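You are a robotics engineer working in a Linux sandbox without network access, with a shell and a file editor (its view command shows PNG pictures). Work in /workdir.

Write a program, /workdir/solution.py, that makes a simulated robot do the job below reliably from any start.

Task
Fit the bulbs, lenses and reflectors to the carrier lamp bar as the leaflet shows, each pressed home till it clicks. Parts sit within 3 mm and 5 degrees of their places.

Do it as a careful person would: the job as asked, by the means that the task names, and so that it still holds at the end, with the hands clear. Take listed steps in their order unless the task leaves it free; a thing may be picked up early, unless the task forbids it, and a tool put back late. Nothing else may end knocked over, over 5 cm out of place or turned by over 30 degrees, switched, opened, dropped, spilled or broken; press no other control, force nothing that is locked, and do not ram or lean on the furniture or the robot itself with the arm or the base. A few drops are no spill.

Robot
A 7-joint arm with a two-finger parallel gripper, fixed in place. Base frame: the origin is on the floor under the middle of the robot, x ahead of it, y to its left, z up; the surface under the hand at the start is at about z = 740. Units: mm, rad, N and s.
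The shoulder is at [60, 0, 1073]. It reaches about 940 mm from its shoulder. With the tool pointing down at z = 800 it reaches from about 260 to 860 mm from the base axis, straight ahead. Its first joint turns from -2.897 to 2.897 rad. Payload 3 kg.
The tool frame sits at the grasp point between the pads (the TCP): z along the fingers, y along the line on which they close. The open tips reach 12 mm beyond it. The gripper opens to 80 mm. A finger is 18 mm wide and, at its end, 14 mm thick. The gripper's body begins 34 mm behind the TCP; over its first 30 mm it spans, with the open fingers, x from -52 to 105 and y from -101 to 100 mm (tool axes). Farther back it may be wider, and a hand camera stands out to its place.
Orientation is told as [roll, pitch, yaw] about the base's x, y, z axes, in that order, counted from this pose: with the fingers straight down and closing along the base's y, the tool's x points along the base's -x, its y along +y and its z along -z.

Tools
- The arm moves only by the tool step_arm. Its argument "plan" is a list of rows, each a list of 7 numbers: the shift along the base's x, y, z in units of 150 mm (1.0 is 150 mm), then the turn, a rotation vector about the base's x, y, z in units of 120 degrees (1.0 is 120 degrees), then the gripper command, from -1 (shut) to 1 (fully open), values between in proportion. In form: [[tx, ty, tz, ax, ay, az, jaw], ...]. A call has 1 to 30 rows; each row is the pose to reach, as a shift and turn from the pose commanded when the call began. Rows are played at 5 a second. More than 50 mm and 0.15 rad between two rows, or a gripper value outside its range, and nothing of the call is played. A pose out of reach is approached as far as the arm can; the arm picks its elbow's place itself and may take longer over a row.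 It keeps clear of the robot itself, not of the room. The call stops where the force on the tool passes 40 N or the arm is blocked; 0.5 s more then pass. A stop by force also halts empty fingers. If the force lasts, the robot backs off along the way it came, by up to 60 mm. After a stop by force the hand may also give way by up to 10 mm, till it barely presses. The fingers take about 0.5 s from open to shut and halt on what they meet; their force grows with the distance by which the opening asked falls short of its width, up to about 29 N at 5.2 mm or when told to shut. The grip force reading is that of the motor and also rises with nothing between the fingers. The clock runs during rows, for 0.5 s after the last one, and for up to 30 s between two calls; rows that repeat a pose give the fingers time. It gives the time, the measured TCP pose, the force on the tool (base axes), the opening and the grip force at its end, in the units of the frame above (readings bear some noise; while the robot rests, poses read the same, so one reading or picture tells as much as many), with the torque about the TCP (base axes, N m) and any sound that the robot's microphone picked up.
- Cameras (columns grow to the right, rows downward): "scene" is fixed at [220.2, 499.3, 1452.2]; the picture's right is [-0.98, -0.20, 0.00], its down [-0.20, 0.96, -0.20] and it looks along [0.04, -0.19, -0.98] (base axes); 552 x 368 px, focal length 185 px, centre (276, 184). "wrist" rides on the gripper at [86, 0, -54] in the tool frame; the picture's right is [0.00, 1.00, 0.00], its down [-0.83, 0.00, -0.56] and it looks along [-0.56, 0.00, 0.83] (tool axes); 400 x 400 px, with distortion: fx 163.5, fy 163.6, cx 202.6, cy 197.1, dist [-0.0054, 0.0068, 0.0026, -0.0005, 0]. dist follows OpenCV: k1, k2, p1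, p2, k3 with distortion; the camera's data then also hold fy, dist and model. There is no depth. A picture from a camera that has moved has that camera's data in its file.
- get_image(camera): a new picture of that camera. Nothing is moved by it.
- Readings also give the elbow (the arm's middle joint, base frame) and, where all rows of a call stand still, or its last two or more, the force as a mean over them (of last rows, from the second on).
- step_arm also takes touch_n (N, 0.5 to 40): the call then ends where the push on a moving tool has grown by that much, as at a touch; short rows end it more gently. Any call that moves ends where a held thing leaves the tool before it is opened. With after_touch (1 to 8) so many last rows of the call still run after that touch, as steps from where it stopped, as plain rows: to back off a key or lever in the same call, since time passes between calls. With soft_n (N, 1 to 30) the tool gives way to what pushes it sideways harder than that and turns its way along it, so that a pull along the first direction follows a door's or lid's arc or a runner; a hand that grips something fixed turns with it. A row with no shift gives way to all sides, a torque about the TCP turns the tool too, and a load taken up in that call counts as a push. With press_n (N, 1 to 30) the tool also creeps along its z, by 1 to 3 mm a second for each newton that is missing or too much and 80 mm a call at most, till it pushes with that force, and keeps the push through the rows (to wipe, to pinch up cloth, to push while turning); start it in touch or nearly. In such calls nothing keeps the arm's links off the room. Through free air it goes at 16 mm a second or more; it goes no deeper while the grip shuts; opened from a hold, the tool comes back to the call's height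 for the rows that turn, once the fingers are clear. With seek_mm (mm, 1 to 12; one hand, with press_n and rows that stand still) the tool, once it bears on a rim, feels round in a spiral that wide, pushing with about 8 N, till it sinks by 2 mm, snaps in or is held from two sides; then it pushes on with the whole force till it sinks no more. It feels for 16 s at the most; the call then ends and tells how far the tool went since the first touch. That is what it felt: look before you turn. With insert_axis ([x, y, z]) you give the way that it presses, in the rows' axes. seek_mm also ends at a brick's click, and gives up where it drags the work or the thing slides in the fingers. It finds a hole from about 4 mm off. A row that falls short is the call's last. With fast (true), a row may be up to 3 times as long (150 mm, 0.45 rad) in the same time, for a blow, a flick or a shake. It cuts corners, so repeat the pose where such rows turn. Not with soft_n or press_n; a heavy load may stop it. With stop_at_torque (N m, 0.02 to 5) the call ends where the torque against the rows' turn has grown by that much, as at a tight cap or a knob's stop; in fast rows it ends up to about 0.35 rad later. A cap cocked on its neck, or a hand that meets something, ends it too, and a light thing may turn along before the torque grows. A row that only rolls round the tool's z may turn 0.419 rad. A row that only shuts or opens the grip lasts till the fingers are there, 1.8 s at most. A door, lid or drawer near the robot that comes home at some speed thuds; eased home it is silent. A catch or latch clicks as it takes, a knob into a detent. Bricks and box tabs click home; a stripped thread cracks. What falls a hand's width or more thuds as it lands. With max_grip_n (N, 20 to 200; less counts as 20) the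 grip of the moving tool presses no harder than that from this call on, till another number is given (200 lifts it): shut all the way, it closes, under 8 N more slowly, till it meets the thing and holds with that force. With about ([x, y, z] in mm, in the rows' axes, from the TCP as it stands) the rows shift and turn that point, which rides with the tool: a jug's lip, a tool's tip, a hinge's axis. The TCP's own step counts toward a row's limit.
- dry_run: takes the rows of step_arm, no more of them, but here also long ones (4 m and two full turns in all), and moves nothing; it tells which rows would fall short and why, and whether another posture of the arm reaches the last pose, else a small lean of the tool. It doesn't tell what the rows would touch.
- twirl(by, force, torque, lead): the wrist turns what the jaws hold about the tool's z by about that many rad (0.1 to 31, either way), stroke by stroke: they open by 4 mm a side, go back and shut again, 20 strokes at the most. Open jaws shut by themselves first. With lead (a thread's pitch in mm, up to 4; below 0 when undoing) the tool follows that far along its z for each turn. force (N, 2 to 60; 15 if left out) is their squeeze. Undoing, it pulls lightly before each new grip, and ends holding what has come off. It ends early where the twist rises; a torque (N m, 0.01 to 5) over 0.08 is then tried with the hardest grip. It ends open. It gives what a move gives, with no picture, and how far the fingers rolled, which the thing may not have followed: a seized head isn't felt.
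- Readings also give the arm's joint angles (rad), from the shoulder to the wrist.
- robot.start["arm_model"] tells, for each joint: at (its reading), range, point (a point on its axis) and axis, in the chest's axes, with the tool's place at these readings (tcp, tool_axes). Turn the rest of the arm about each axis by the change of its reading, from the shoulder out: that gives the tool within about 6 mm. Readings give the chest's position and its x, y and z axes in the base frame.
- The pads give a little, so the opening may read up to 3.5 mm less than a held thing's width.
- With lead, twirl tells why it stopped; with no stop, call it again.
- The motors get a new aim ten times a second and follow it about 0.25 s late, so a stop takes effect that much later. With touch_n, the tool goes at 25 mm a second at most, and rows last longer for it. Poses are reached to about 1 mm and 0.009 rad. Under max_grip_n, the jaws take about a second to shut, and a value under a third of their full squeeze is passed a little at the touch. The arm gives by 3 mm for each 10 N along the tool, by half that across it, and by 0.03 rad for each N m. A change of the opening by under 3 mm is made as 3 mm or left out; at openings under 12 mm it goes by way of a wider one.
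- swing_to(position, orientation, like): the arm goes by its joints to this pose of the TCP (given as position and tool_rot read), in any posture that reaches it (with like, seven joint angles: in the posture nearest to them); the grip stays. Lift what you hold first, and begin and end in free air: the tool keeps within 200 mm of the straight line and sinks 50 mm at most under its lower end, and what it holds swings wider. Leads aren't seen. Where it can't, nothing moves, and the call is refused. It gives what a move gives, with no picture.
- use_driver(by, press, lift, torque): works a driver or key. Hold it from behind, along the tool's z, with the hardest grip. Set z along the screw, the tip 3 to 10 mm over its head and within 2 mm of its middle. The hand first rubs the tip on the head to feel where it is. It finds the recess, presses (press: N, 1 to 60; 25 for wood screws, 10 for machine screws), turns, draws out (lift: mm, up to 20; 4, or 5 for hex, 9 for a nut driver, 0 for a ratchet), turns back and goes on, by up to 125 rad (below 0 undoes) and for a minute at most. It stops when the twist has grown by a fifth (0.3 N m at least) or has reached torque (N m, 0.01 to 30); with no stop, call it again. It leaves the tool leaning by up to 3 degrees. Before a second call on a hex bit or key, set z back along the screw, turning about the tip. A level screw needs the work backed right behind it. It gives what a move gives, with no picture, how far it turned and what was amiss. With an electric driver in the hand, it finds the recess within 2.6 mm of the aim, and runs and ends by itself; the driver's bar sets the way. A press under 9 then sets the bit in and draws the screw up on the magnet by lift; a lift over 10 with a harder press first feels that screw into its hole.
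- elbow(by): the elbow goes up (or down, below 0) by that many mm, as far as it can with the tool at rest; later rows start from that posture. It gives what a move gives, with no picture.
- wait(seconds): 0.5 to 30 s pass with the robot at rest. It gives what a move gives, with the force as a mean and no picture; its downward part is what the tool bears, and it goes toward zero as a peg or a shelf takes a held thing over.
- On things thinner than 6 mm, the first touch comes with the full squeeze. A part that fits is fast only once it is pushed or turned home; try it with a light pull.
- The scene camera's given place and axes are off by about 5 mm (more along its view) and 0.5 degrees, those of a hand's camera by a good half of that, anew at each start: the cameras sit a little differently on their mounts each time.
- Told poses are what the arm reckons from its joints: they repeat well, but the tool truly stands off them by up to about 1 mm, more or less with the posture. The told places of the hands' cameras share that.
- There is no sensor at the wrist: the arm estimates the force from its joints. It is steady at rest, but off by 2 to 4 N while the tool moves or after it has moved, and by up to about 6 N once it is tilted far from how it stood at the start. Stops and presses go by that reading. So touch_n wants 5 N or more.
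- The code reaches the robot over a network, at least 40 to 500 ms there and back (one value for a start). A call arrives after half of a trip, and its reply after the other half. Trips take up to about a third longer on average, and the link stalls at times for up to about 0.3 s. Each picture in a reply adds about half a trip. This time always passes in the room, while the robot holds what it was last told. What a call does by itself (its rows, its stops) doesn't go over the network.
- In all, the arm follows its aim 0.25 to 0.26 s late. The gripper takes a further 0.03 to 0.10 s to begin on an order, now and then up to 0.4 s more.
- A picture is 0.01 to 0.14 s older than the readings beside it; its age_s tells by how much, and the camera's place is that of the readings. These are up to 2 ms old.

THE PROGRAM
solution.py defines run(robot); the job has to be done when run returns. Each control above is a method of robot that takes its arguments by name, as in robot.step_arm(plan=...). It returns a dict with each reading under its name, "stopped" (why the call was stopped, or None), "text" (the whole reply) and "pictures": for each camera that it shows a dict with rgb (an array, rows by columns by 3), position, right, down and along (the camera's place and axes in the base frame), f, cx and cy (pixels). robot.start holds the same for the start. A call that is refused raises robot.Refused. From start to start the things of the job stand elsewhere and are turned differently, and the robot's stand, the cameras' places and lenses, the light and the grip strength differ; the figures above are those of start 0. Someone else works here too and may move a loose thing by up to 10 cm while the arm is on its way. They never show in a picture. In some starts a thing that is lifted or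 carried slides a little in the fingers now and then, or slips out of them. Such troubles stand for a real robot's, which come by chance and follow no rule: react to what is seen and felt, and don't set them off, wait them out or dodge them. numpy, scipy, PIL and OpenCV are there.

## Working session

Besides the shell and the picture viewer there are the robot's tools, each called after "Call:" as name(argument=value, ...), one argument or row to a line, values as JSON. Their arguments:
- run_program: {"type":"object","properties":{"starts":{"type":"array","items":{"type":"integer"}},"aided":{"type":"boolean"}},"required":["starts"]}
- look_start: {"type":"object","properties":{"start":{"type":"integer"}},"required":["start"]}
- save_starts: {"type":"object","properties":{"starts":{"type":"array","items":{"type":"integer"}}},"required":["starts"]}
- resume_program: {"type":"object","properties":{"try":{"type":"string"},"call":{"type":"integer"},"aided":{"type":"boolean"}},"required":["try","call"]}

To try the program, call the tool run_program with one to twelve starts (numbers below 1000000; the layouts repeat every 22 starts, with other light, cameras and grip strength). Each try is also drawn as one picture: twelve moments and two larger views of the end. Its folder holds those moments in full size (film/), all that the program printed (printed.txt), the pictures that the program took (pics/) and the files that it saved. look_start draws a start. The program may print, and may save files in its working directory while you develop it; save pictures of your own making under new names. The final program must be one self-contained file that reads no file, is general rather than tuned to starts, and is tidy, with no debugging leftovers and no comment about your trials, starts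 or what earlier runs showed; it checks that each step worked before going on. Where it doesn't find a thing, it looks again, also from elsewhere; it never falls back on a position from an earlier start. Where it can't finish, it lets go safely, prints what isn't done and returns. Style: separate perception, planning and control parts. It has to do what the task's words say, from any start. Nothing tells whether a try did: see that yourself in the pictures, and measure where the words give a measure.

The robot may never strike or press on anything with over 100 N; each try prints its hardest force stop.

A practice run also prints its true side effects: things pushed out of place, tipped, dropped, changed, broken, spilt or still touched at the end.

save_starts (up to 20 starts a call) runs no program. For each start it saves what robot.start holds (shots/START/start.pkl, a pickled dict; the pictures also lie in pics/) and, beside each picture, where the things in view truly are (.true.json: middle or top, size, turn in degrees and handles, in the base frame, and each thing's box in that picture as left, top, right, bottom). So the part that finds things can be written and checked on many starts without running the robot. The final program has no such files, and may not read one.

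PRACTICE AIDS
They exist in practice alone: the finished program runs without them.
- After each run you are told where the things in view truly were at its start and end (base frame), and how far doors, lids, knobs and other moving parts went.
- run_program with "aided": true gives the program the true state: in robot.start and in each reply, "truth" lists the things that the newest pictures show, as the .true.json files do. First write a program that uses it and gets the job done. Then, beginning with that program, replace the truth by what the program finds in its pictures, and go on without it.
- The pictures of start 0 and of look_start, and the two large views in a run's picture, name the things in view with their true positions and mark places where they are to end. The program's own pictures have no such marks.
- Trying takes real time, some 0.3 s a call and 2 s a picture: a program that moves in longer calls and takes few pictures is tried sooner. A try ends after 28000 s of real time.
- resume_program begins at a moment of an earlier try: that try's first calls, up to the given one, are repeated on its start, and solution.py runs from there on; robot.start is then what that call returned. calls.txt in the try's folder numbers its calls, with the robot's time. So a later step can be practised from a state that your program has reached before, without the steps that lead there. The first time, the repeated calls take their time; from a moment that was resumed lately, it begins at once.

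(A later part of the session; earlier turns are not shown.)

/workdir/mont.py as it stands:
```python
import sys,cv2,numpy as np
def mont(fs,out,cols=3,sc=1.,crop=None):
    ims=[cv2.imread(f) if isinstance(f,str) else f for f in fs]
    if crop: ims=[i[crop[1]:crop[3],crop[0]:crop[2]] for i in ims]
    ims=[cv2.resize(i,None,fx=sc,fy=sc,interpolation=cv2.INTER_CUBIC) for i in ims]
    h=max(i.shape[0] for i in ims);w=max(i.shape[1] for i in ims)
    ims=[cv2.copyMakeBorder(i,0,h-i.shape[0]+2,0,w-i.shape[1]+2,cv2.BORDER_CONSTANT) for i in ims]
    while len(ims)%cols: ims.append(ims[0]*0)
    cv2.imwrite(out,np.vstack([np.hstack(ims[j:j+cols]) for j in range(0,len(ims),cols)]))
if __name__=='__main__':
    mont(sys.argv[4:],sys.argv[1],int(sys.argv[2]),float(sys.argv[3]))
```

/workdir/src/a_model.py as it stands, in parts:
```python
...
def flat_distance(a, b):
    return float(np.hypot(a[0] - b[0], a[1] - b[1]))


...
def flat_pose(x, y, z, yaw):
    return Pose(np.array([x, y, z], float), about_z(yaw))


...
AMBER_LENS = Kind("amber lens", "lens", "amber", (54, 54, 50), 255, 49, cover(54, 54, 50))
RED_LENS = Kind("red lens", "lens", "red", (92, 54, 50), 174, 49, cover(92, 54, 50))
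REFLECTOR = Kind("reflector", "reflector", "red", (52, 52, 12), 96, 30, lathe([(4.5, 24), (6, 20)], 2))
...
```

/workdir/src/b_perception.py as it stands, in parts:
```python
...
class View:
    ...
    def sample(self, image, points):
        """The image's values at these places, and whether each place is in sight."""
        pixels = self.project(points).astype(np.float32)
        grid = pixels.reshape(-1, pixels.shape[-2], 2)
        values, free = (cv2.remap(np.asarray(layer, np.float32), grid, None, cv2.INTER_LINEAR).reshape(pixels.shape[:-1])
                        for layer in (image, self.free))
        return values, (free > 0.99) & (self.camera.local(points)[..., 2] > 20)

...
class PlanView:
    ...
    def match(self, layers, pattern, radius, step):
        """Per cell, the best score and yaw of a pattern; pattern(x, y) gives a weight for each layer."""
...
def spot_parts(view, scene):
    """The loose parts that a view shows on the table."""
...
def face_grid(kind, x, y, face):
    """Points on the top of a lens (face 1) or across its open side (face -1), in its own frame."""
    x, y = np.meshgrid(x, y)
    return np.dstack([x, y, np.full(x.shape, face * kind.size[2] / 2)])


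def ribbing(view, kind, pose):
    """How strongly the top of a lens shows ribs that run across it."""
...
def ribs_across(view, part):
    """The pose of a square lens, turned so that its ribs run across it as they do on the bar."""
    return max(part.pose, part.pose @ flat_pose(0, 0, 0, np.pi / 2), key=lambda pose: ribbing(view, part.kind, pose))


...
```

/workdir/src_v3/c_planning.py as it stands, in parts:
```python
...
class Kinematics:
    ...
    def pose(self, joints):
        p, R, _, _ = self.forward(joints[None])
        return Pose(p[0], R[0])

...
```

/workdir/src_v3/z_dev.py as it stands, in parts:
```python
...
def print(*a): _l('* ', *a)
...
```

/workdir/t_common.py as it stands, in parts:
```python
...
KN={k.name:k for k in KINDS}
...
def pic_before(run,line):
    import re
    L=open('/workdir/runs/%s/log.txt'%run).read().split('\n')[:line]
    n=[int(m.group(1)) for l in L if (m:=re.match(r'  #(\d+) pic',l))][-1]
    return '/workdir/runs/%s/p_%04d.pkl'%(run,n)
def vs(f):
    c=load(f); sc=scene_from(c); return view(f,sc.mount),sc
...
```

```bash
cd /workdir && cat t_sim.py && cat t_common.py && cat t_stray.py && cat t_dense2.py && cat exp_drop.py && cat ed.py
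```

```text
# kinematic harness with perfect perception: t_sim.py seeds...
from t_common import *
from lay import things
from multiprocessing import Pool
import io,contextlib
LEAF=load('/workdir/leaf.pkl')
def layout(i,rng):
    T=[]
    for j in (i%22,i%22+22):
        if j<40:
            for t in things(j):
                if not any(t['name']==u['name'] and flat_distance(t['centre'],u['centre'])<5 for u in T): T.append(t)
    b=[t for t in T if 'carrier' in t['name']][0]; sc=Scene(flat_pose(*b['centre'][:2],740,deg(b['yaw'])))
    fr=sc.bar if sc.bar.R[:,1]@sc.bar.p>0 else Pose(sc.bar.p,sc.bar.R@about_z(np.pi))
    L=[t for t in T if 'leaflet' in t['name']]
    if L:
        P=flat_pose(*L[0]['centre'][:2],740,fr.yaw+wrap(deg(L[0]['yaw'])-fr.yaw,np.pi)); sc.leaflet=P@flat_pose(0,-92,0,0),211.
    else: sc.leaflet=fr@flat_pose(rng.uniform(-100,100),rng.uniform(130,180),0,rng.uniform(-.15,.15)),211.
    sc.blocks=[flat_pose(*t['centre'][:2],747,deg(t['yaw'])) for t in T if 'block' in t['name']]
    for t in T:
        for k in KINDS:
            if k.name in t['name'] and sum(p.kind is k for p in sc.loose)<2: sc.loose.append(Part(k,flat_pose(*t['centre'][:2],740+k.size[2]/2,rng.uniform(0,7) if k.family=='bulb' else deg(t['yaw'])),.9,1))
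    if i%22 in LEAF: sc.leaflet=flat_pose(*LEAF[i%22][:2],740,deg(LEAF[i%22][2])),213.
    while min(sc.leaflet_solids()[0].distance(p.pose.p)-p.kind.size[0]/2 for p in sc.loose)<10: sc.leaflet=sc.leaflet[0]@flat_pose(0,10,0,0),211.
    for k in KINDS:
        while sum(p.kind is k for p in sc.loose)<2:
            p=Part(k,fr@flat_pose(rng.uniform(-300,300),rng.uniform(-200,100),k.size[2]/2,rng.uniform(0,7)),.9,1)
            if fits(sc,fr,p,8): sc.loose.append(p)
    return sc,fr
def fits(sc,fr,p,m):
    h=np.array(p.kind.size)/2; u,v,_=fr.local(p.pose.p)
    return clearance(p.pose(box_skin(-h,h,5)),sc.solids((p,)))>m and v>-225 and abs(u)<540 and flat_distance(p.pose.p,[0,0])<max(860,getattr(p,'r0',0))
def one(seed):
    rng=np.random.default_rng(seed); st=load('shots/0/start.pkl'); out=[]; t0=time.time()
    class R: start=st
    job=Job(R); sc,fr=layout(seed,rng); job.scene=sc; pl=job.planner=Planner(job.kinematics,sc); hand=job.hand=Hand(job.arm,pl); arm=job.arm
    sc.spots=table_spots(sc); vmin=fr.local(sc.spots)[:,1].min()
    def travel(r):
        if pl.route(arm.joints,r.posture,arm.opening,hand.load) is None: out.append('NOROUTE'); pickle.dump((sc,arm.joints,r,arm.opening,hand.load),open('/tmp/nr%d.pkl'%seed,'wb'))
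        arm.joints=r.posture; arm.pose=r.hover
    def take(p,g):
        travel(g); arm.opening=g.opening
        if seed>=22 and rng.random()<.2:
            old=p.pose; p.r0=flat_distance(old.p,[0,0])
            for _ in range(50):
                p.pose=Pose(old.p+rng.uniform(40,100)*heading(rng.uniform(0,7)),about_z(rng.uniform(-.5,.5))@old.R)
                if fits(sc,fr,p,2): out.append('~'); raise Trouble('moved')
            p.pose=old
        hand.load=g.load; sc.loose.remove(p); arm.opening=arm.width=g.load.width
    def lay(r):
        travel(r); P=r.pose@hand.load.pose; p=Part(hand.load.kind,Pose(P.p+[*rng.normal(0,1,2),0],about_z(rng.normal(0,.03))@P.R),.9,1); sc.loose.append(p); hand.load=None; out.append('m'+p.kind.name[0]+p.kind.family[0]); return p
    def look(r): travel(r); arm.opening=80; return True
    def drag(p,r,s): travel(r); p.pose=p.pose.shifted(s); out.append('drag')
    def inspect(p):
        if not job.look_down_on(p.pose.p): out.append('NOVIEW')
        return True
    def check_bar():
        job.station=job.station or pl.view_at(fr.p,fr.yaw+np.pi/2,deg(26),340,arm.joints); look(job.station)
    hand.travel=travel; hand.take=take; hand.lay=lay; hand.look=look; hand.drag=drag; hand.insert=lambda s:out.append('|'); hand.let_go=lambda x:setattr(hand,'load',None); hand.rise=lambda:None; arm.jaws=lambda x:None
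    job.inspect=inspect; job.check_bar=check_bar; job.confirm=lambda k,s:check_bar(); job.search=lambda k:None; job.survey=check_bar
    buf=io.StringIO()
    try:
        with contextlib.redirect_stdout(buf): job.work()
    except Trouble as e:
        out.append('FAIL %s'%e); p=job.current; out.append('at %s r%.0f'%(fr.local(p.pose.p).round(),flat_distance(p.pose.p,[0,0]))); pickle.dump((sc,p,arm.joints),open('/tmp/fail%d.pkl'%seed,'wb'))
    msg=sorted({l for l in buf.getvalue().split('\n') if l and 'moved' not in l})
    return '%d v%.0f st%.1f %s %s %.0fs'%(seed,vmin,job.station.cost,''.join(o if len(o)<2 else ' '+o for o in out),msg or '',time.time()-t0)
if __name__=='__main__':
    for s in Pool(2).imap(one,eval(sys.argv[1])): print(s,flush=True)
import glob,pickle,time,json,sys,numpy as np,cv2
for f in sorted(glob.glob('/workdir/src/[a-e]_*.py')): exec(compile(open(f).read(),f,'exec'))
from mont import mont
def load(f): return pickle.load(open(f,'rb'))
def view(f,m=None):
    c=load(f); v=View(c,Pose(c['p'],c['R']),c['width']); v.truth=c['truth']; v.f=f
    return v if m is None else v.mount(m)
DIRS=[d for d in sorted(glob.glob('/workdir/runs/01[01]_start*')) if glob.glob(d+'/p_*cal.pkl')]
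KN={k.name:k for k in KINDS}
def scene_from(c):
    s=c['scene']; P=lambda t:Pose(*t); sc=Scene(P(s['bar'])); sc.mount=s['mount']; sc.leaflet=s['leaflet'] and (P(s['leaflet'][0]),s['leaflet'][1])
    sc.blocks=[P(b) for b in s['blocks']]; sc.loose=[Part(KN[n],P(p),q,d) for n,p,q,d in s['loose']]; sc.fitted=[(KN[n],x) for n,x in s['fitted']]
    return sc
def pics(run): return sorted(glob.glob('/workdir/runs/%s/p_*.pkl'%run))
def pic_before(run,line):
    import re
    L=open('/workdir/runs/%s/log.txt'%run).read().split('\n')[:line]
    n=[int(m.group(1)) for l in L if (m:=re.match(r'  #(\d+) pic',l))][-1]
    return '/workdir/runs/%s/p_%04d.pkl'%(run,n)
def vs(f):
    c=load(f); sc=scene_from(c); return view(f,sc.mount),sc
def overlay(v,sc=None,parts=()):
    im=np.clip(v.rgb[...,::-1],0,255).astype(np.uint8).copy()
    for p in list(parts)+(sc.loose if sc else []):
        if (v.camera.local(p.pose.p)[2]>20):
            h=cv2.convexHull(v.project(p.pose(p.kind.shell)).astype(np.float32)); cv2.polylines(im,[(h*16).astype(np.int32)],True,(0,255,0),1,cv2.LINE_AA,4)
    cv2.putText(im,v.f.split('/')[-2][4:]+' '+v.f[-8:-4],(2,12),0,.45,(255,255,0))
    return im
from t_dv import *
ims=[]
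for run in sorted(glob.glob('runs/019*')):
    prev=[]
    for t,fs in drops(run[5:]):
        if len(fs)<2: continue
        V=[vs(f)[0] for f in fs]; sc=vs(fs[0])[1]; kind=[k for k in COVERS if k.name in t['name']][0]; c=np.array(t['centre'],float)
        sc.loose+=prev; part=Part(kind,Pose(np.array([c[0]+10,c[1]-10,sc.table+kind.size[2]/2]),np.eye(3)),doubtful=True); t0=time.time(); DBG.clear()
        p=measure_cover(V,sc,part); ok=p is not None; p=DBG.get('pose')
        if p is None: print(run[-2:],kind.name,t['tilt'],'NOTHING'); continue
        m=abs(DBG['misses'](p))[DBG['whole']]; ex=''
        if kind.family=='lens': ex='look '+' '.join('%.2f'%x for x in sorted([DBG['look_of'](q) for q in DBG['poses']])[::-1][:5])+' hol '+str([h and round(h,2) for h in (hollowness(v,kind,p) for v in V)])+' rib %.4f'%max(ribbing(v,kind,p) for v in V)
        else: ex=str([q.colour for q in DBG['patches']])
        print(run[-2:],kind.name[:7],'tilt',t['tilt'],'est %.0f'%np.degrees(np.arccos(p.R[2,2])),np.round(p.p-c).astype(int),ok,'n%d in%.2f'%(len(m),(m<2.5).mean()),ex,'seen',[sum(flat_distance(s,c)<40 for s in spot_strays(v,sc,kind)) for v in V],'%.0fs'%(time.time()-t0))
        prev.append(Part(kind,p,upset=True))
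exec(open('t_dense.py').read().split('solids=sc')[0])
solids=sc.solids(without=(part,)); rng=np.random.default_rng(0); now=np.array(c['joints'])
pts=part.pose(np.vstack([part.kind.shell,*part.kind.cap])); L,W,H=part.kind.size
def report(res,tag):
    res=sorted(res,key=lambda r:-r[1])[:1500]
    J,C=pl.postures([r[-1] for r in res],now)
    ok=[(np.round(r[0]).astype(int).tolist(),round(r[1],1),round(float(k),1)) for r,k in zip(res,C) if np.isfinite(k)]
    print(tag,len(res),len(ok),ok[:12])
res=[]
for _ in range(20000):
    yaw,pitch,roll,side=rng.uniform(0,360),rng.uniform(-40,50),rng.uniform(-12,12),rng.uniform(-5,5)
    R=hand_axes(deg(yaw),deg(pitch),deg(roll)); y=(pts-part.pose.p)@R[:,1]; op=np.ptp(y)+6
    p=part.pose([3,0,0]); p=p+R[:,1]*((y.max()+y.min())/2-(p-part.pose.p)@R[:,1])+side*heading(deg(yaw))
    p[2]=sc.table+1.5-(finger_skin(op)@R[2]).min(); P=Pose(p,R); r=pl.room(P,op,solids)
    if r>0: res.append(((yaw,pitch,roll,side,op),r,P))
report(res,'grasp')
res=[]
for _ in range(20000):
    d,yaw,lean,spin=rng.uniform(0,360),rng.uniform(-90,90),rng.uniform(0,50),rng.uniform(0,360)
    R=hand_axes(pl.outward(part.pose.p)+deg(yaw),-deg(lean))@about_z(deg(spin)); k=FINGER_SKIN@R.T; k0=k[:,2].min(); low=k[k[:,2]<k0+H]; w=heading(deg(d))
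    tip=k[k[:,2]<k0+H/2]; mid=(tip.max(0)+tip.min(0))/2
    p=part.pose.p-mid; p=p+w*(((pts-p)@w).min()-(low@w).max()-3); p[2]=sc.table+2-k0; P=Pose(p,R)
    r=min(pl.room(P.shifted(t*w),0.0,solids) for t in (0,50))
    if r>0 and clearance(pts+45*w,solids)>28: res.append(((d,yaw,lean,spin),r,P))
report(res,'push')

def experiment(robot):
    """forced drops: left covers are fitted first in half of the starts"""
    job = Job(robot); job.survey(); sc, pl, hand, arm = job.scene, job.planner, job.hand, job.arm
    rng = np.random.default_rng(int(robot.start['pictures']['wrist']['rgb'].sum()) % 100000)
    xs = list(rng.permutation([-250, -150, -50, 50, 150, 250]))
    todo = [(k, s) for s in (-1, 1) for k in COVERS]
    if rng.random() < 0.5:
        job.fit(AMBER_LENS, -1); job.fit(RED_LENS, -1); todo = todo[2:]; xs = [-260, 200, 60, -150]
    extra = []
    base = Scene.solids
    Scene.solids = lambda self, without=(): base(self, without) + extra
    for (kind, side), x in zip(todo, xs):
        try:
            parts = [p for p in sc.loose if p.kind is kind]
            part = min(parts, key=lambda p: np.linalg.norm(p.pose.p[:2]))
            if not job.inspect(part): continue
            grasp = pl.pick(part, pl.fitting_grasps(part), arm.joints) or pl.pick(part, pl.moving_grasps(part), arm.joints)
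            if not grasp: continue
            hand.take(part, grasp)
            fr = job.facing_frame(); y = -rng.uniform(10, 65)
            spot = sc.bar([x, 0, 0]) + fr.R[:, 1] * y
            opts = [Reach(Pose(spot + (kind.size[2] / 2 + 40) * UP, about_z(rng.uniform(0, 6.3))) @ hand.load.pose.inverse(), 80.0, 0.0, hand.load) for _ in range(12)]
            reach = pl.choose(opts, arm.joints, [])
            hand.travel(reach); arm.shift(rng.uniform(0, 25) * UP)
            h = (arm.pose @ hand.load.pose).p[2] - kind.size[2] / 2 - sc.table
            arm.jaws(80.0); hand.load = None; arm.shift(60 * UP)
            arm.picture(); t = _true(kind, spot)
            if t:
                c = np.array(t['centre']); extra.append(Solid.box(flat_pose(*c[:2], t['foot_top_z'][1] - 40, 0), (45, 45, 40)))
                _print('D', kind.name[:7], x, round(y), 'h%.0f' % h, '->', _r(fr.local(c), 0), 'tilt', t['tilt'])
                _l('= drop', kind.name, t)
                for yaw, pitch in ((0, 25), (110, -5), (-110, -5)):
                    r = pl.view_at(c, pl.outward(c) + deg(yaw), deg(pitch), 170, arm.joints)
                    if r: hand.look(r)
                _l('= dropend')
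        except Trouble as e:
            _print('trouble', e); job.free_hand()
def sub(path, pairs):
    s=open(path).read()
    for a,b in pairs:
        if isinstance(a,tuple):
            i=s.index(a[0]); j=s.index(a[1],i) if a[1] else len(s); s=s[:i]+b+s[j:]
        else:
            assert s.count(a)==1,(path,a,s.count(a)); s=s.replace(a,b)
    open(path,'w').write(s)
```

```bash
cd /workdir && cat summ.py sl.sh cl.sh show.py smoke.py t_drop.py; ls runs; ls runs/020_start100 | head -20; cat runs/020_start100/printed.txt | tail -30
```

```text
# compact summary of runs: summ.py runs...
import sys,re,numpy as np
for d in sys.argv[1:]:
    L=open(d.rstrip('/')+'/log.txt').read().split('\n'); out=[]; felt=[]; bar=[]; ins=[]
    for i,l in enumerate(L,1):
        if l.startswith('* ') and 'All parts' not in l: out.append('\n    %d:%s\n   '%(i,l[2:110]))
        elif l.startswith('> lay'): out.append('m')
        elif l.startswith('> drag'): out.append('D')
        elif l.startswith('> seek'): out.append('s')
        elif l.startswith('> push'): out.append('p')
        elif l.startswith('> clear'): out.append('C')
        elif l.startswith('= insert'): out.append('|')
        elif l.startswith('= inspect False'): out.append('(x%d)'%i)
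        elif l.startswith('Trace'): out.append('CRASH%d'%i)
        elif 'thud' in l: out.append('THUD%d'%i)
        elif 'REFUSED' in l: out.append('R%d'%i)
        elif re.search(r'stopped',l) and 'touch_n' not in l and 'seek' not in l: out.append('STOP%d'%i)
        if (m:=re.match(r"= bar .*'err', \[(.*?), (.*?)\], (.*?)\)",l)): bar.append([float(x) for x in m.groups()])
        if (m:=re.match(r"= inspect True.*'err', \[(.*?), (.*?),",l)): ins.append(np.hypot(*[float(x) for x in m.groups()]))
    print(d.split('/')[1],''.join(out),*(['bar',np.abs(bar).max(0)] if bar else []),*(['insp %.1f'%max(ins)] if ins else []))
#!/bin/bash
# sl.sh run [from to] : compact step log
grep -nE '^(=|!|\*|> (fit|make_ready|search|free_hand|seek|push|clear_away|drag|lay)|Trace)' runs/$1/log.txt | sed -E "s/'(err|world|tilt|z)', //g; s/[()',]//g; s/([0-9]\.[0-9]{2})[0-9]+/\1/g; s/held /h /; s/inspect/insp/; s/ bulb/B/; s/TROUBLE in//" | cut -c1-140 | sed -n "${2:-1},${3:-400}p"
#!/bin/bash
# cl.sh run from to : compact call log by line numbers
sed -n "$2,$3p" runs/$1/log.txt | sed -E "s/ q \[[^]]*\]//; s/stopped in row ([0-9]+): (.{28}).*('heard': '[a-z]*').*/STOP\1 \2 \3/; s/stopped in row ([0-9]+): (.{28}).*/STOP\1 \2/; s/[(){}',]//g; s/step_ by//; s/insert_axis.*1.0\] p/p/" | cut -c1-170
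# show.py run:line ... -> v/a.png
from t_common import *
ims=[]
for a in sys.argv[1:]:
    r,l=a.split(':'); f=pic_before(r,int(l)) if l[0]!='#' else '/workdir/runs/%s/p_%04d.pkl'%(r,int(l[1:]))
    v,sc=vs(f); ims.append(overlay(v,sc)); print(a,[(p.kind.name,np.round(p.pose.p).tolist(),round(p.quality,2)) for p in spot_parts(v,sc)])
mont(ims,'v/a.png',min(3,len(ims)))
import pickle,runpy,os
os.makedirs('/tmp/smoke',exist_ok=True); st=pickle.load(open('/workdir/shots/0/start.pkl','rb')); os.chdir('/tmp/smoke')
class R:
    start=st
    class Refused(Exception): pass
    def __getattr__(s,n):
        def f(**k): print('smoke ok:',n); os._exit(0)
        return f
runpy.run_path('/workdir/solution.py')['run'](R())
# where did slipped parts land: t_drop.py runs
from t_common import *
import re
for run in sys.argv[1:]:
    run=run.rstrip('/').split('/')[-1]
    L=open('runs/%s/log.txt'%run).read().split('\n')
    for i,l in enumerate(L):
        if 'left the tool' in l:
            n=int(re.match(r'  #(\d+)',l).group(1)); p=eval(re.search(r' p (\[.*?\])',l).group(1))
            name=re.search(r'the (.*?) is not',L[i+1]).group(1)
            tk=[x for x in L[:i] if x.startswith('> take')][-1]; p0=eval(re.search(r'(\[.*?\])',tk).group(1))
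            seen={}
            for f in pics(run):
                k=int(f[-8:-4])
                if n<k<n+50:
                    c=load(f)
                    if c.get('scene') and c['scene']['load']: break
                    for t in c['truth'] or []:
                        if name in t['name']: seen[tuple(np.round(np.array(t['centre'])/8))]=(k,t['centre'],t['yaw'],t['tilt'],np.round(Pose(*c['scene']['bar']).local(t['centre'])[:2]).tolist())
            print(run[4:],n,name,'from',p0,'lost at',p,l.split()[2])
            for s in seen.values(): print('     ',s)
002_start1
004_start24
005_start2
006_start2
007_start2
008_start2
009_start2
010_start0
010_start1
010_start3
010_start4
010_start5
010_start6
011_start10
011_start11
011_start12
011_start13
011_start14
011_start17
011_start18
011_start4
011_start7
011_start8
012_start13
012_start2
013_start13
013_start2
014_start0
014_start1
014_start10
014_start3
014_start4
014_start5
014_start6
014_start7
014_start8
014_start9
015_start44
015_start45
015_start46
015_start47
015_start48
015_start49
015_start50
015_start51
015_start52
015_start53
015_start54
016_start51
016_start54
017_start55
017_start56
017_start58
017_start59
017_start60
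017_start61
017_start62
017_start63
017_start64
017_start65
018_start57
018_start66
018_start67
018_start68
018_start69
018_start70
018_start71
018_start72
018_start74
018_start75
018_start79
018_start83
019_start66
019_start68
019_start70
019_start72
019_start74
019_start75
020_start100
020_start101
020_start102
020_start103
020_start104
020_start105
020_start106
020_start107
020_start108
020_start109
020_start110
020_start111
calls.txt
film
film.png
log.txt
p_0003.pkl
p_0006.pkl
p_0009.pkl
p_0012.pkl
p_0015.pkl
p_0018.pkl
p_0021.pkl
p_0024.pkl
p_0027.pkl
p_0030.pkl
p_0033.pkl
p_0037.pkl
p_0055.pkl
p_0059.pkl
p_0085.pkl
p_0089.pkl
4 fitted; calls 1094 sim 1878 cpu 295
```

```bash
cd /workdir && grep -h -A1 'left the tool' runs/0{17,18,20}*/log.txt | sed -E 's/ q \[[^]]*\]//' | cut -c1-220; python summ.py runs/020*; cat t_dense.py | head -20; cat t_dv.py; cat t_h.py
```

```text
  #444 832s swing dq 0.15  p [637.2, 299.3, 866.5] F [-0.4, 1.2, 3.8] w 0.0 the held thing left the tool; the commanded pose is now the measured o 
! TROUBLE in travel the amber lens is not between the fingers call 444
--
  #423 640s step_ by [0.0, 0.0, 70.0]  p [162.9, 575.6, 845.1] F [-0.1, 1.4, -0.8] w 0.0 stopped in row 5: the held thing left the tool; the commanded pose is  {'stopped in row 5': 'the held thing left the tool; the comm
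! TROUBLE in take the red lens is not between the fingers call 423
--
  #400 602s step_ by [0.0, 0.0, 70.1]  p [166.3, 797.9, 813.3] F [-0.5, 0.7, -1.9] w 0.0 stopped in row 6: the held thing left the tool; the commanded pose is  {'stopped in row 6': 'the held thing left the tool; the comm
! TROUBLE in take the reflector is not between the fingers call 400
--
  #427 646s step_ by [0.0, 0.0, 70.1]  p [138.5, 465.5, 847.5] F [2.2, 0.2, 1.1] w 0.0 stopped in row 6: the held thing left the tool; the commanded pose is  {'stopped in row 6': 'the held thing left the tool; the comman
! TROUBLE in take the red lens is not between the fingers call 427
--
  #473 761s swing dq 0.24  p [280.4, 593.4, 852.5] F [4.9, -1.8, 0.3] w 0.0 the held thing left the tool; the commanded pose is now the measured o {'heard': 'thud'}
! TROUBLE in travel the reflector is not between the fingers call 473
020_start100 mp|C
    132: left large bulb: the hand has no room at the large bulb
   C
    151: left large bulb: the hand has no room at the large bulb
   mp|mp|mp|C
    466: right large bulb: the hand has no room at the large bulb
   C
    540: right large bulb: the hand has no room at the large bulb
   C
    602: right large bulb: the hand has no room at the large bulb
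   C
    668: right large bulb: the hand has no room at the large bulb
   C
    743: right large bulb: the hand has no room at the large bulb
   C
    806: right large bulb: the hand has no room at the large bulb
   C
    870: right large bulb: the hand has no room at the large bulb
   C
    945: right large bulb: the hand has no room at the large bulb
   C
    1006: right large bulb: the hand has no room at the large bulb
   C
    1072: right large bulb: the hand has no room at the large bulb
   C
    1147: right large bulb: the hand has no room at the large bulb
   C
    1209: right large bulb: the hand has no room at the large bulb
   C
    1273: right large bulb: the hand has no room at the large bulb
   C
    1348: right large bulb: the hand has no room at the large bulb
   C
    1410: right large bulb: the hand has no room at the large bulb
   C
    1474: right large bulb: the hand has no room at the large bulb
   
    1476: Stopped: the right large bulb could not be fitted.
   
    1478: Not done: right large bulb, right small bulb, left amber lens, left red lens, left reflector, right amber l
   
020_start101 p|mp|mp|p|p|p|p|p|p|p|CD
    623: right red lens: the red lens is not between the fingers
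   (x644)(x659)
    703: right red lens: no loose red lens is in sight
   (x774)
    817: right red lens: no loose red lens is in sight
   (x848)(x900)
    955: right red lens: no loose red lens is in sight
   (x985)
    1028: right red lens: no loose red lens is in sight
   (x1059)(x1111)
    1166: right red lens: no loose red lens is in sight
   (x1196)
    1198: Stopped: the right red lens could not be fitted.
   
    1200: Not done: right red lens, right reflector
   
020_start102 mp|mp|mp|p|mp|p|p|p|mp|mp|p|p|
020_start103 (x38)m
    89: left amber bulb: the amber bulb is not where it was
   
    114: left amber bulb: the amber bulb is not where it was
   mp|p|mp|p|p|mp|p|p|p|p|p|p|
020_start104 mp|mp|mp|mp|p|R429p|p|p|mp|p|p|p|
020_start105 mp|mp|p|p|mp|mp|p|p|p|p|p|mp|
020_start106 mp|p|mR224p|p|mp|mp|p|mp|p|p|p|p|
020_start107 mp|mp|mp|mp|mp|mp|p|p|mp|p|p|mp|
020_start108 msp|msp|
    215: left small bulb: the small bulb is not between the fingers
   
    250: left small bulb: the small bulb is not between the fingers
   s|msp|msp|msp|p|p|p|p|p|sp|
020_start109 mp|mp|mp|mp|mp|mp|p|p|p|p|p|p|
020_start110 mp|
    136: left large bulb: the large bulb is not where it was
   p|mp|mp|mp|mp|mp|p|p|
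    700: right amber lens: the amber lens is not where it was
   p|p|p|
020_start111 mp|mp|mp|mp|p|mp|p|p|p|p|p|mp|
from t_common import *
run,line,name=sys.argv[1],int(sys.argv[2]),sys.argv[3]
f=pic_before(run,line); v,sc=vs(f); c=load(f)
st=load('shots/%d/start.pkl'%(int(run.split('start')[1])%22)); kin=Kinematics(st); pl=Planner(kin,sc); sc.spots=table_spots(sc)
part=min([p for p in sc.loose if p.kind.name==name],key=lambda p:flat_distance(p.pose.p,v.camera.p))
print(part.pose.p,np.degrees(part.pose.yaw),'out',np.degrees(pl.outward(part.pose.p)),'leaf',sc.leaflet[0].local(part.pose.p),np.degrees(sc.leaflet[0].yaw))
solids=sc.solids(without=(part,)); res=[]
L,W,H=part.kind.size
for sw,pitch,roll,al in itertools.product(range(0,360,10),range(-40,51,10),(0,-10,10,-20,20),(6,0)):
    a=deg(sw); span=min(L*abs(np.sin(a))+W*abs(np.cos(a)),W+abs(np.tan(a))*18) if abs(np.cos(a))>0.4 else L+3
    g=pl.grasp(part,hand_axes(part.pose.yaw+a,deg(pitch),deg(roll)),(al,0),0,W,0,span+6-W)
    g=replace(g,pose=g.pose.shifted(max(0,sc.table+1.5-g.pose(finger_skin(g.opening))[:,2].min())*UP))
    r=pl.room(g.pose,g.opening,solids)
    if r>1: res.append((sw,pitch,roll,al,r,g))
J,C=pl.postures([r[-1].pose for r in res],np.array(c['joints']))
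ok=[(r[:4],round(r[4],1),round(k,1)) for r,k in zip(res,C) if np.isfinite(k)]
print(len(res),len(ok)); print(sorted(ok,key=lambda t:-t[1])[:40])
from t_common import *
import re
def drops(run):
    L=open('runs/%s/log.txt'%run).read().split('\n'); out=[]; cur=None
    for l in L:
        if l.startswith('= drop '): cur=[eval(l[l.index('{'):]),[]]
        elif l.startswith('= dropend'): out.append(cur); cur=None
        elif cur and (m:=re.match(r'  #(\d+) pic',l)): cur[1].append('runs/%s/p_%04d.pkl'%(run,int(m.group(1))))
    return out
def crop(v,c,half=62,size=200):
    x,y=v.project(np.array(c,float)); im=np.clip(v.rgb[...,::-1],0,255).astype(np.uint8)
    s=size/2/half; M=np.array([[s,0,size/2-s*x],[0,s,size/2-s*y]]); return cv2.warpAffine(im,M,(size,size),flags=cv2.INTER_CUBIC)
if __name__=='__main__':
    rows=[]
    for run in sorted(glob.glob('runs/019*')):
        for t,fs in drops(run[5:]):
            if sys.argv[1] in t['name']:
                ims=[crop(vs(f)[0],t['centre'],62 if 'lens' in t['name'] else 45) for f in fs[:3]]; ims+=[ims[0]*0]*(3-len(ims)) if ims else [np.zeros((200,200,3),np.uint8)]*3
                r=np.hstack(ims); cv2.putText(r,'%s tilt %d'%(run[-2:],t['tilt']),(2,12),0,.5,(255,255,0)); rows.append(r)
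    if len(rows)%2: rows.append(rows[0]*0)
    cv2.imwrite('v/a.png',np.vstack([np.hstack(rows[i:i+2]) for i in range(0,len(rows),2)]))
import re,glob,numpy as np,sys
for d in sorted(glob.glob('runs/01[678]*')+glob.glob('runs/020*')):
    L=open(d+'/log.txt').read().split('\n')
    s=[l for l in L if l.startswith('= survey')][0]; z=eval(re.search(r'bar (\[.*?\])',s).group(1))[2]; m=eval(re.search(r'mount (\[.*?\])',s).group(1))
    felt=[];mode=None
    for l in L:
        if l.startswith('> take'): mode='t'
        elif l.startswith(('> lay','> insert','> drag')): mode=None
        elif l.startswith('= felt') and mode: felt.append(float(l.split()[2]))
    print(d[5:].replace('start',''),'z%.1f'%(z-740),'felt %.1f±%.1f'%(np.median(felt)+z-740,np.std(felt)),'seeks',sum(l.startswith('> seek') for l in L),end=' | ')
```

```bash
cd /workdir && export OMP_NUM_THREADS=1 OPENBLAS_NUM_THREADS=1 && cat > t_rib.py <<'E'
from t_common import *
import re
out={'amber lens':[],'red lens':[],'reflector':[]}
for d in sorted(glob.glob('runs/01[678]*')+glob.glob('runs/020*')):
    L=open(d+'/log.txt').read().split('\n'); n=None
    for i,l in enumerate(L):
        if m:=re.match(r'  #(\d+) pic',l): n=int(m.group(1))
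        if m:=re.match(r'= inspect True (amber lens|red lens|reflector) (\[.*?\]) q([\d.]+)',l):
            v,sc=vs(d+'/p_%04d.pkl'%n); k=KN[m.group(1)]; p=np.array(eval(m.group(2)))
            F=[f for f in spot_parts(v,sc) if f.kind is k and flat_distance(f.pose.p,p)<8]
            if not F: continue
            f=F[0]; r=0
            if k is not REFLECTOR: r=ribbing(v,k,ribs_across(v,f) if k is AMBER_LENS else f.pose)
            out[k.name].append((round(r,4),round(f.quality,2),d[5:],i+1))
for k,o in out.items():
    print(k,len(o),'ribs',np.percentile([x[0] for x in o],[0,5,25,50,100]),'q',np.percentile([x[1] for x in o],[0,5,25,50,100])); print(sorted(o)[:8])
E
python t_rib.py
```

```text
amber lens 77 ribs [0.0007  0.00164 0.0033  0.0044  0.0106 ] q [0.8  0.91 0.94 0.95 0.97]
[(0.0007, 0.95, '018_start72', 708), (0.0008, 0.96, '016_start54', 595), (0.001, 0.95, '020_start106', 634), (0.0014, 0.95, '017_start64', 632), (0.0017, 0.95, '017_start62', 688), (0.0018, 0.91, '018_start69', 539), (0.0021, 0.92, '018_start69', 568), (0.0024, 0.96, '020_start107', 698)]
red lens 77 ribs [0.0006  0.00258 0.005   0.0064  0.0144 ] q [0.94 0.95 0.97 0.97 0.98]
[(0.0006, 0.94, '020_start101', 610), (0.0011, 0.97, '017_start63', 826), (0.0015, 0.97, '020_start105', 627), (0.0017, 0.97, '018_start83', 706), (0.0028, 0.97, '020_start107', 741), (0.003, 0.98, '018_start66', 885), (0.0031, 0.98, '017_start65', 775), (0.0035, 0.97, '016_start51', 634)]
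reflector 98 ribs [0. 0. 0. 0. 0.] q [0.87 0.91 0.92 0.93 0.97]
[(0, 0.87, '018_start71', 846), (0, 0.9, '020_start101', 766), (0, 0.9, '020_start101', 892), (0, 0.9, '020_start101', 1103), (0, 0.91, '017_start55', 666), (0, 0.91, '017_start63', 876), (0, 0.91, '018_start57', 697), (0, 0.91, '018_start67', 955)]
```

```bash
cd /workdir && export OMP_NUM_THREADS=1 OPENBLAS_NUM_THREADS=1 && grep -h '= inspect True amber lens' runs/01[4678]*/log.txt | sed -E 's/.*\], (-?[0-9]+), .*/\1/' | sort -n | uniq -c | tr '\n' ' '; cat > t_rib2.py <<'E'
from t_common import *
ims=[]
for r,l,k in [('018_start72',708,AMBER_LENS),('016_start54',595,AMBER_LENS),('020_start106',634,AMBER_LENS),('017_start64',632,AMBER_LENS),('017_start62',688,AMBER_LENS),('020_start101',610,RED_LENS),('017_start63',826,RED_LENS),('020_start105',627,RED_LENS)]:
    v,sc=vs(pic_before(r,l)); f=min([f for f in spot_parts(v,sc) if f.kind is k],key=lambda f:-f.detail)
    print(r,'%.4f %.4f'%(ribbing(v,k,f.pose),ribbing(v,k,f.pose@flat_pose(0,0,0,np.pi/2))),round(f.detail,2),v.camera.p[2]-740)
    g=face_grid(k,np.arange(-50,50,1/3),np.arange(-35,35,1/3),1); ims.append(np.dstack([v.sample(v.rgb[...,c],f.pose(g))[0] for c in (2,1,0)]).astype(np.uint8))
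cv2.imwrite('v/a.png',np.vstack([np.hstack(ims[:4]),np.hstack(ims[4:])]))
E
python t_rib2.py
```

```text
     10 -1      38 0       8 1       1 2 018_start72 0.0002 0.0007 1.16 165.93467486948805
016_start54 0.0008 0.0001 1.17 164.62493438990703
020_start106 0.0010 0.0003 1.16 166.30180045291763
017_start64 0.0014 0.0002 1.18 162.7043396543528
017_start62 0.0017 0.0002 1.16 165.78769663049604
020_start101 0.0006 0.0046 1.04 181.69833879208113
017_start63 0.0011 0.0051 1.16 165.66198007688945
020_start105 0.0015 0.0055 1.2 161.40307428503752
```

View /workdir/v/a.png

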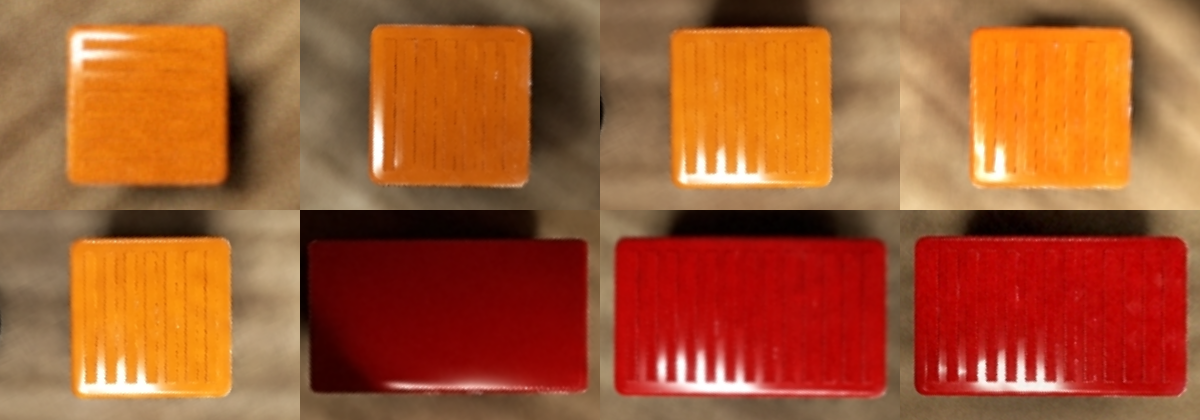

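```bash
cd /workdir && ./cl.sh 020_start108 196 290; grep -n 'survey' runs/020_start108/log.txt | cut -c1-200
```

```text
  #132 258s swing dq 0.04  p [101.6 502.4 827.7] F [1.5 0.4 2.2] w 79.9  
  #134 pic
= inspect True small bulb [95.7 435.4 745.0] q0.94 None
> make_ready small bulb [95.7 435.4 745.0] -167 q0.94 -1
> move_part small bulb [95.7 435.4 745.0] -167 q0.94
> take small bulb [95.7 435.4 745.0] -167 q0.94 cost 2.5 [89.9 434.0 751.0] z [0.0 0.0 -1.0] 42.0
> travel cost 2.5 [89.9 434.0 751.0] z [0.0 0.0 -1.0] 42.0
  #135 266s swing dq 0.07  p [89.9 434.1 818.5] F [0.0 0.0 2.8] w 79.9  
  #136 268s  [0.0 0.0 0.0]  p [89.8 434.1 818.6] F [0.1 -0.1 2.9] w 41.9  
  #138 pic
  #139 273s  [0.1 -0.1 -63.6] touch_n: 7.0 p [89.6 433.9 754.9] F [0.2 -0.4 1.8] w 41.9  
> feel_down [89.9 434.0 749.5] 4.0
  #140 274s  [0.3 0.1 -9.4] touch_n: 5.0 p [89.7 434.0 753.8] F [0.6 0.2 2.7] w 41.9 STOP3 the force on the tool change
  #141 276s  [0.2 -0.0 -8.3] touch_n: 5.0 p [89.7 433.9 753.8] F [-0.8 0.4 1.8] w 41.9 STOP3 the force on the tool change
= felt 4.3
  #142 277s  [0.0 0.0 0.0]  p [89.6 433.9 753.8] F [1.1 -0.2 1.9] w 19.8  
! TROUBLE in take the small bulb is not between the fingers call 142
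! TROUBLE in move_part the small bulb is not between the fingers call 142
! TROUBLE in make_ready the small bulb is not between the fingers call 142
*  left small bulb: the small bulb is not between the fingers
> free_hand
  #143 278s  [0.0 0.0 0.0]  p [89.6 433.9 753.9] F [1.2 -0.2 1.9] w 29.7  
  #144 280s  [0.0 0.0 65.6]  p [90.2 433.1 819.6] F [-0.2 0.1 0.2] w 29.7  
> check_bar
> travel cost 0.0 [403.0 501.5 988.3] z [-0.31 -0.31 -0.9] 80.0
  #145 285s swing dq 0.03  p [403.0 500.9 987.8] F [-0.4 1.6 2.7] w 29.7  
  #146 286s  [0.0 0.0 0.0]  p [403.0 501.1 988.0] F [-0.1 1.7 3.3] w 79.5  
  #148 pic
= bar [374.4 473.8] -45.55 [] 10
> search small bulb
> inspect small bulb [95.7 435.4 745.0] -167 q0.94
> travel cost 0.0 [101.2 502.9 827.4] z [-0.02 -0.27 -0.96] 80.0
  #149 292s swing dq 0.04  p [101.0 502.9 827.4] F [0.7 1.2 0.7] w 79.5  
  #151 pic
= inspect True small bulb [91.7 441.6 745.0] q0.94 None
> make_ready small bulb [91.7 441.6 745.0] -163 q0.94 -1
> move_part small bulb [91.7 441.6 745.0] -163 q0.94
> take small bulb [91.7 441.6 745.0] -163 q0.94 cost 2.9 [86.0 439.8 752.4] z [0.09 0.15 -0.98] 42.0
> travel cost 2.9 [86.0 439.8 752.4] z [0.09 0.15 -0.98] 42.0
  #152 297s swing dq 0.05  p [93.7 471.0 842.1] F [2.1 1.1 2.2] w 79.5  
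  #153 298s swing dq 0.04  p [85.7 439.6 820.5] F [1.4 -0.2 1.4] w 79.5  
  #154 300s  [0.0 0.0 0.0]  p [85.8 439.6 820.5] F [0.1 0.1 0.5] w 41.6  
  #156 pic
  #157 305s  [0.2 0.2 -64.1] touch_n: 7.0 p [86.0 440.1 756.7] F [-0.2 -2.1 3.0] w 41.6  
> feel_down [86.0 439.8 750.9] 4.0
  #158 306s  [-0.0 -0.3 -9.8] touch_n: 5.0 p [85.7 440.1 754.6] F [1.3 -1.2 3.9] w 41.2 STOP4 the force on the tool change
  #159 308s  [0.3 -0.3 -7.7] touch_n: 5.0 p [85.6 440.1 754.7] F [1.0 -1.7 4.4] w 41.6 STOP3 the force on the tool change
= felt 3.8
  #160 309s  [0.4 -0.3 0.7]  p [86.5 439.6 754.9] F [0.1 -0.4 3.4] w 41.6  
  #161 310s  [-0.5 0.2 0.5]  p [86.5 439.5 755.8] F [0.5 0.1 3.2] w 41.6  
  #162 312s  [0.0 0.0 0.0]  p [86.5 439.5 755.8] F [0.4 0.1 3.2] w 0.0  
! TROUBLE in take the small bulb is not between the fingers call 162
! TROUBLE in move_part the small bulb is not between the fingers call 162
! TROUBLE in make_ready the small bulb is not between the fingers call 162
*  left small bulb: the small bulb is not between the fingers
> free_hand
  #163 313s  [0.0 0.0 0.0]  p [86.5 439.5 755.8] F [0.5 0.0 3.2] w 9.9  
  #164 315s  [0.0 0.0 65.1]  p [85.9 440.0 821.0] F [0.4 -0.3 1.0] w 9.9  
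> check_bar
> travel cost 0.0 [403.0 501.5 988.3] z [-0.31 -0.31 -0.9] 80.0
  #165 318s swing dq 0.02  p [403.2 501.5 988.4] F [-2.0 -0.2 0.9] w 9.9  
  #166 320s  [0.0 0.0 0.0]  p [403.0 501.6 988.3] F [-2.0 -0.2 0.9] w 79.9  
  #168 pic
= bar [374.5 474.1] -45.51 [] 11
> search small bulb
> inspect small bulb [142.3 411.4 745.0] 148 q0.78
> travel cost 0.0 [155.5 477.8 827.4] z [-0.05 -0.27 -0.96] 80.0
  #169 325s swing dq 0.01  p [155.7 477.3 827.4] F [2.3 -0.2 1.6] w 79.9  
  #171 pic
= inspect True small bulb [144.6 411.0 745.0] q0.92 None
> take small bulb [144.6 411.0 745.0] 148 q0.92 cost 1.4 [135.5 416.6 754.0] z [0.6 -0.37 -0.71] 32
> travel cost 1.4 [135.5 416.6 754.0] z [0.6 -0.37 -0.71] 32
  #172 329s swing dq 0.04  p [145.5 447.3 841.6] F [0.1 -0.9 0.4] w 79.9  
  #173 330s swing dq 0.05  p [135.2 416.2 822.1] F [0.6 1.3 0.3] w 79.9  
  #174 332s  [0.0 0.0 0.0]  p [135.4 416.4 821.9] F [0.6 1.0 0.1] w 32.3  
  #176 pic
  #177 337s  [0.1 0.2 -63.9] touch_n: 7.0 p [135.5 416.6 757.7] F [1.1 0.0 3.2] w 32.3  
> feel_down [135.5 416.6 752.5] 4.0
  #178 339s  [-0.0 0.0 -9.2] touch_n: 5.0 p [135.4 416.7 755.5] F [0.8 1.5 2.9] w 32.3 STOP4 the force on the tool change
  #179 340s  [0.1 -0.1 -7.0] touch_n: 5.0 p [135.3 416.8 755.5] F [0.5 0.9 3.0] w 32.3 STOP3 the force on the tool change
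= felt 3.0
  #180 342s  [0.2 -0.2 1.5]  p [135.4 416.6 756.3] F [0.9 -0.2 1.0] w 32.3  
  #181 343s  [0.1 0.0 0.7]  p [135.3 416.5 757.5] F [0.7 -0.4 0.0] w 32.3  
  #182 344s  [0.0 0.0 0.0]  p [135.3 416.5 757.4] F [0.6 -0.3 0.1] w 12.2  
  #183 346s  [0.0 0.0 67.0]  p [136.2 416.2 824.2] F [1.0 -0.2 0.2] w 12.2  
> travel cost 1.2 [277.4 583.3 793.9] z [-0.7 -0.06 -0.71] 22
  #184 348s swing dq 0.02  p [191.2 474.4 889.5] F [1.4 0.4 1.4] w 12.2  
  #185 351s swing dq 0.02  p [277.4 583.3 839.2] F [2.0 -1.5 1.9] w 12.2  
> insert [277.4 583.3 793.9]
  #186 353s  [-0.0 -0.0 -27.3] touch_n: 7.0 p [277.5 583.5 812.7] F [-0.3 -1.2 2.9] w 12.2  
  #187 354s  [-0.1 -0.2 -0.8]  p [277.2 583.5 811.5] F [-0.2 -1.0 2.4] w 12.2  
> feel_down [277.4 583.3 793.9] 4.0
  #188 357s  [0.2 -0.2 -21.6] touch_n: 9.0 p [277.4 583.2 805.7] F [0.9 -0.3 3.9] w 12.2 STOP8 the force on the tool change
  #189 358s  [-0.0 0.1 -15.8] touch_n: 9.0 p [277.8 583.6 805.6] F [1.0 -0.1 2.3] w 12.2 STOP4 the force on the tool change
= felt 11.7
1:> survey
35:= survey bar [374.5, 473.4, 738.0] -45.4 mount [0.8, -1.1, 0.5] leaflet [464.0, 608.0, 738.0] 213 blocks 2 [('reflector', 0.92), ('small bulb', 0.94), ('large bulb', 0.92), ('red lens', 0.97), ('re
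```

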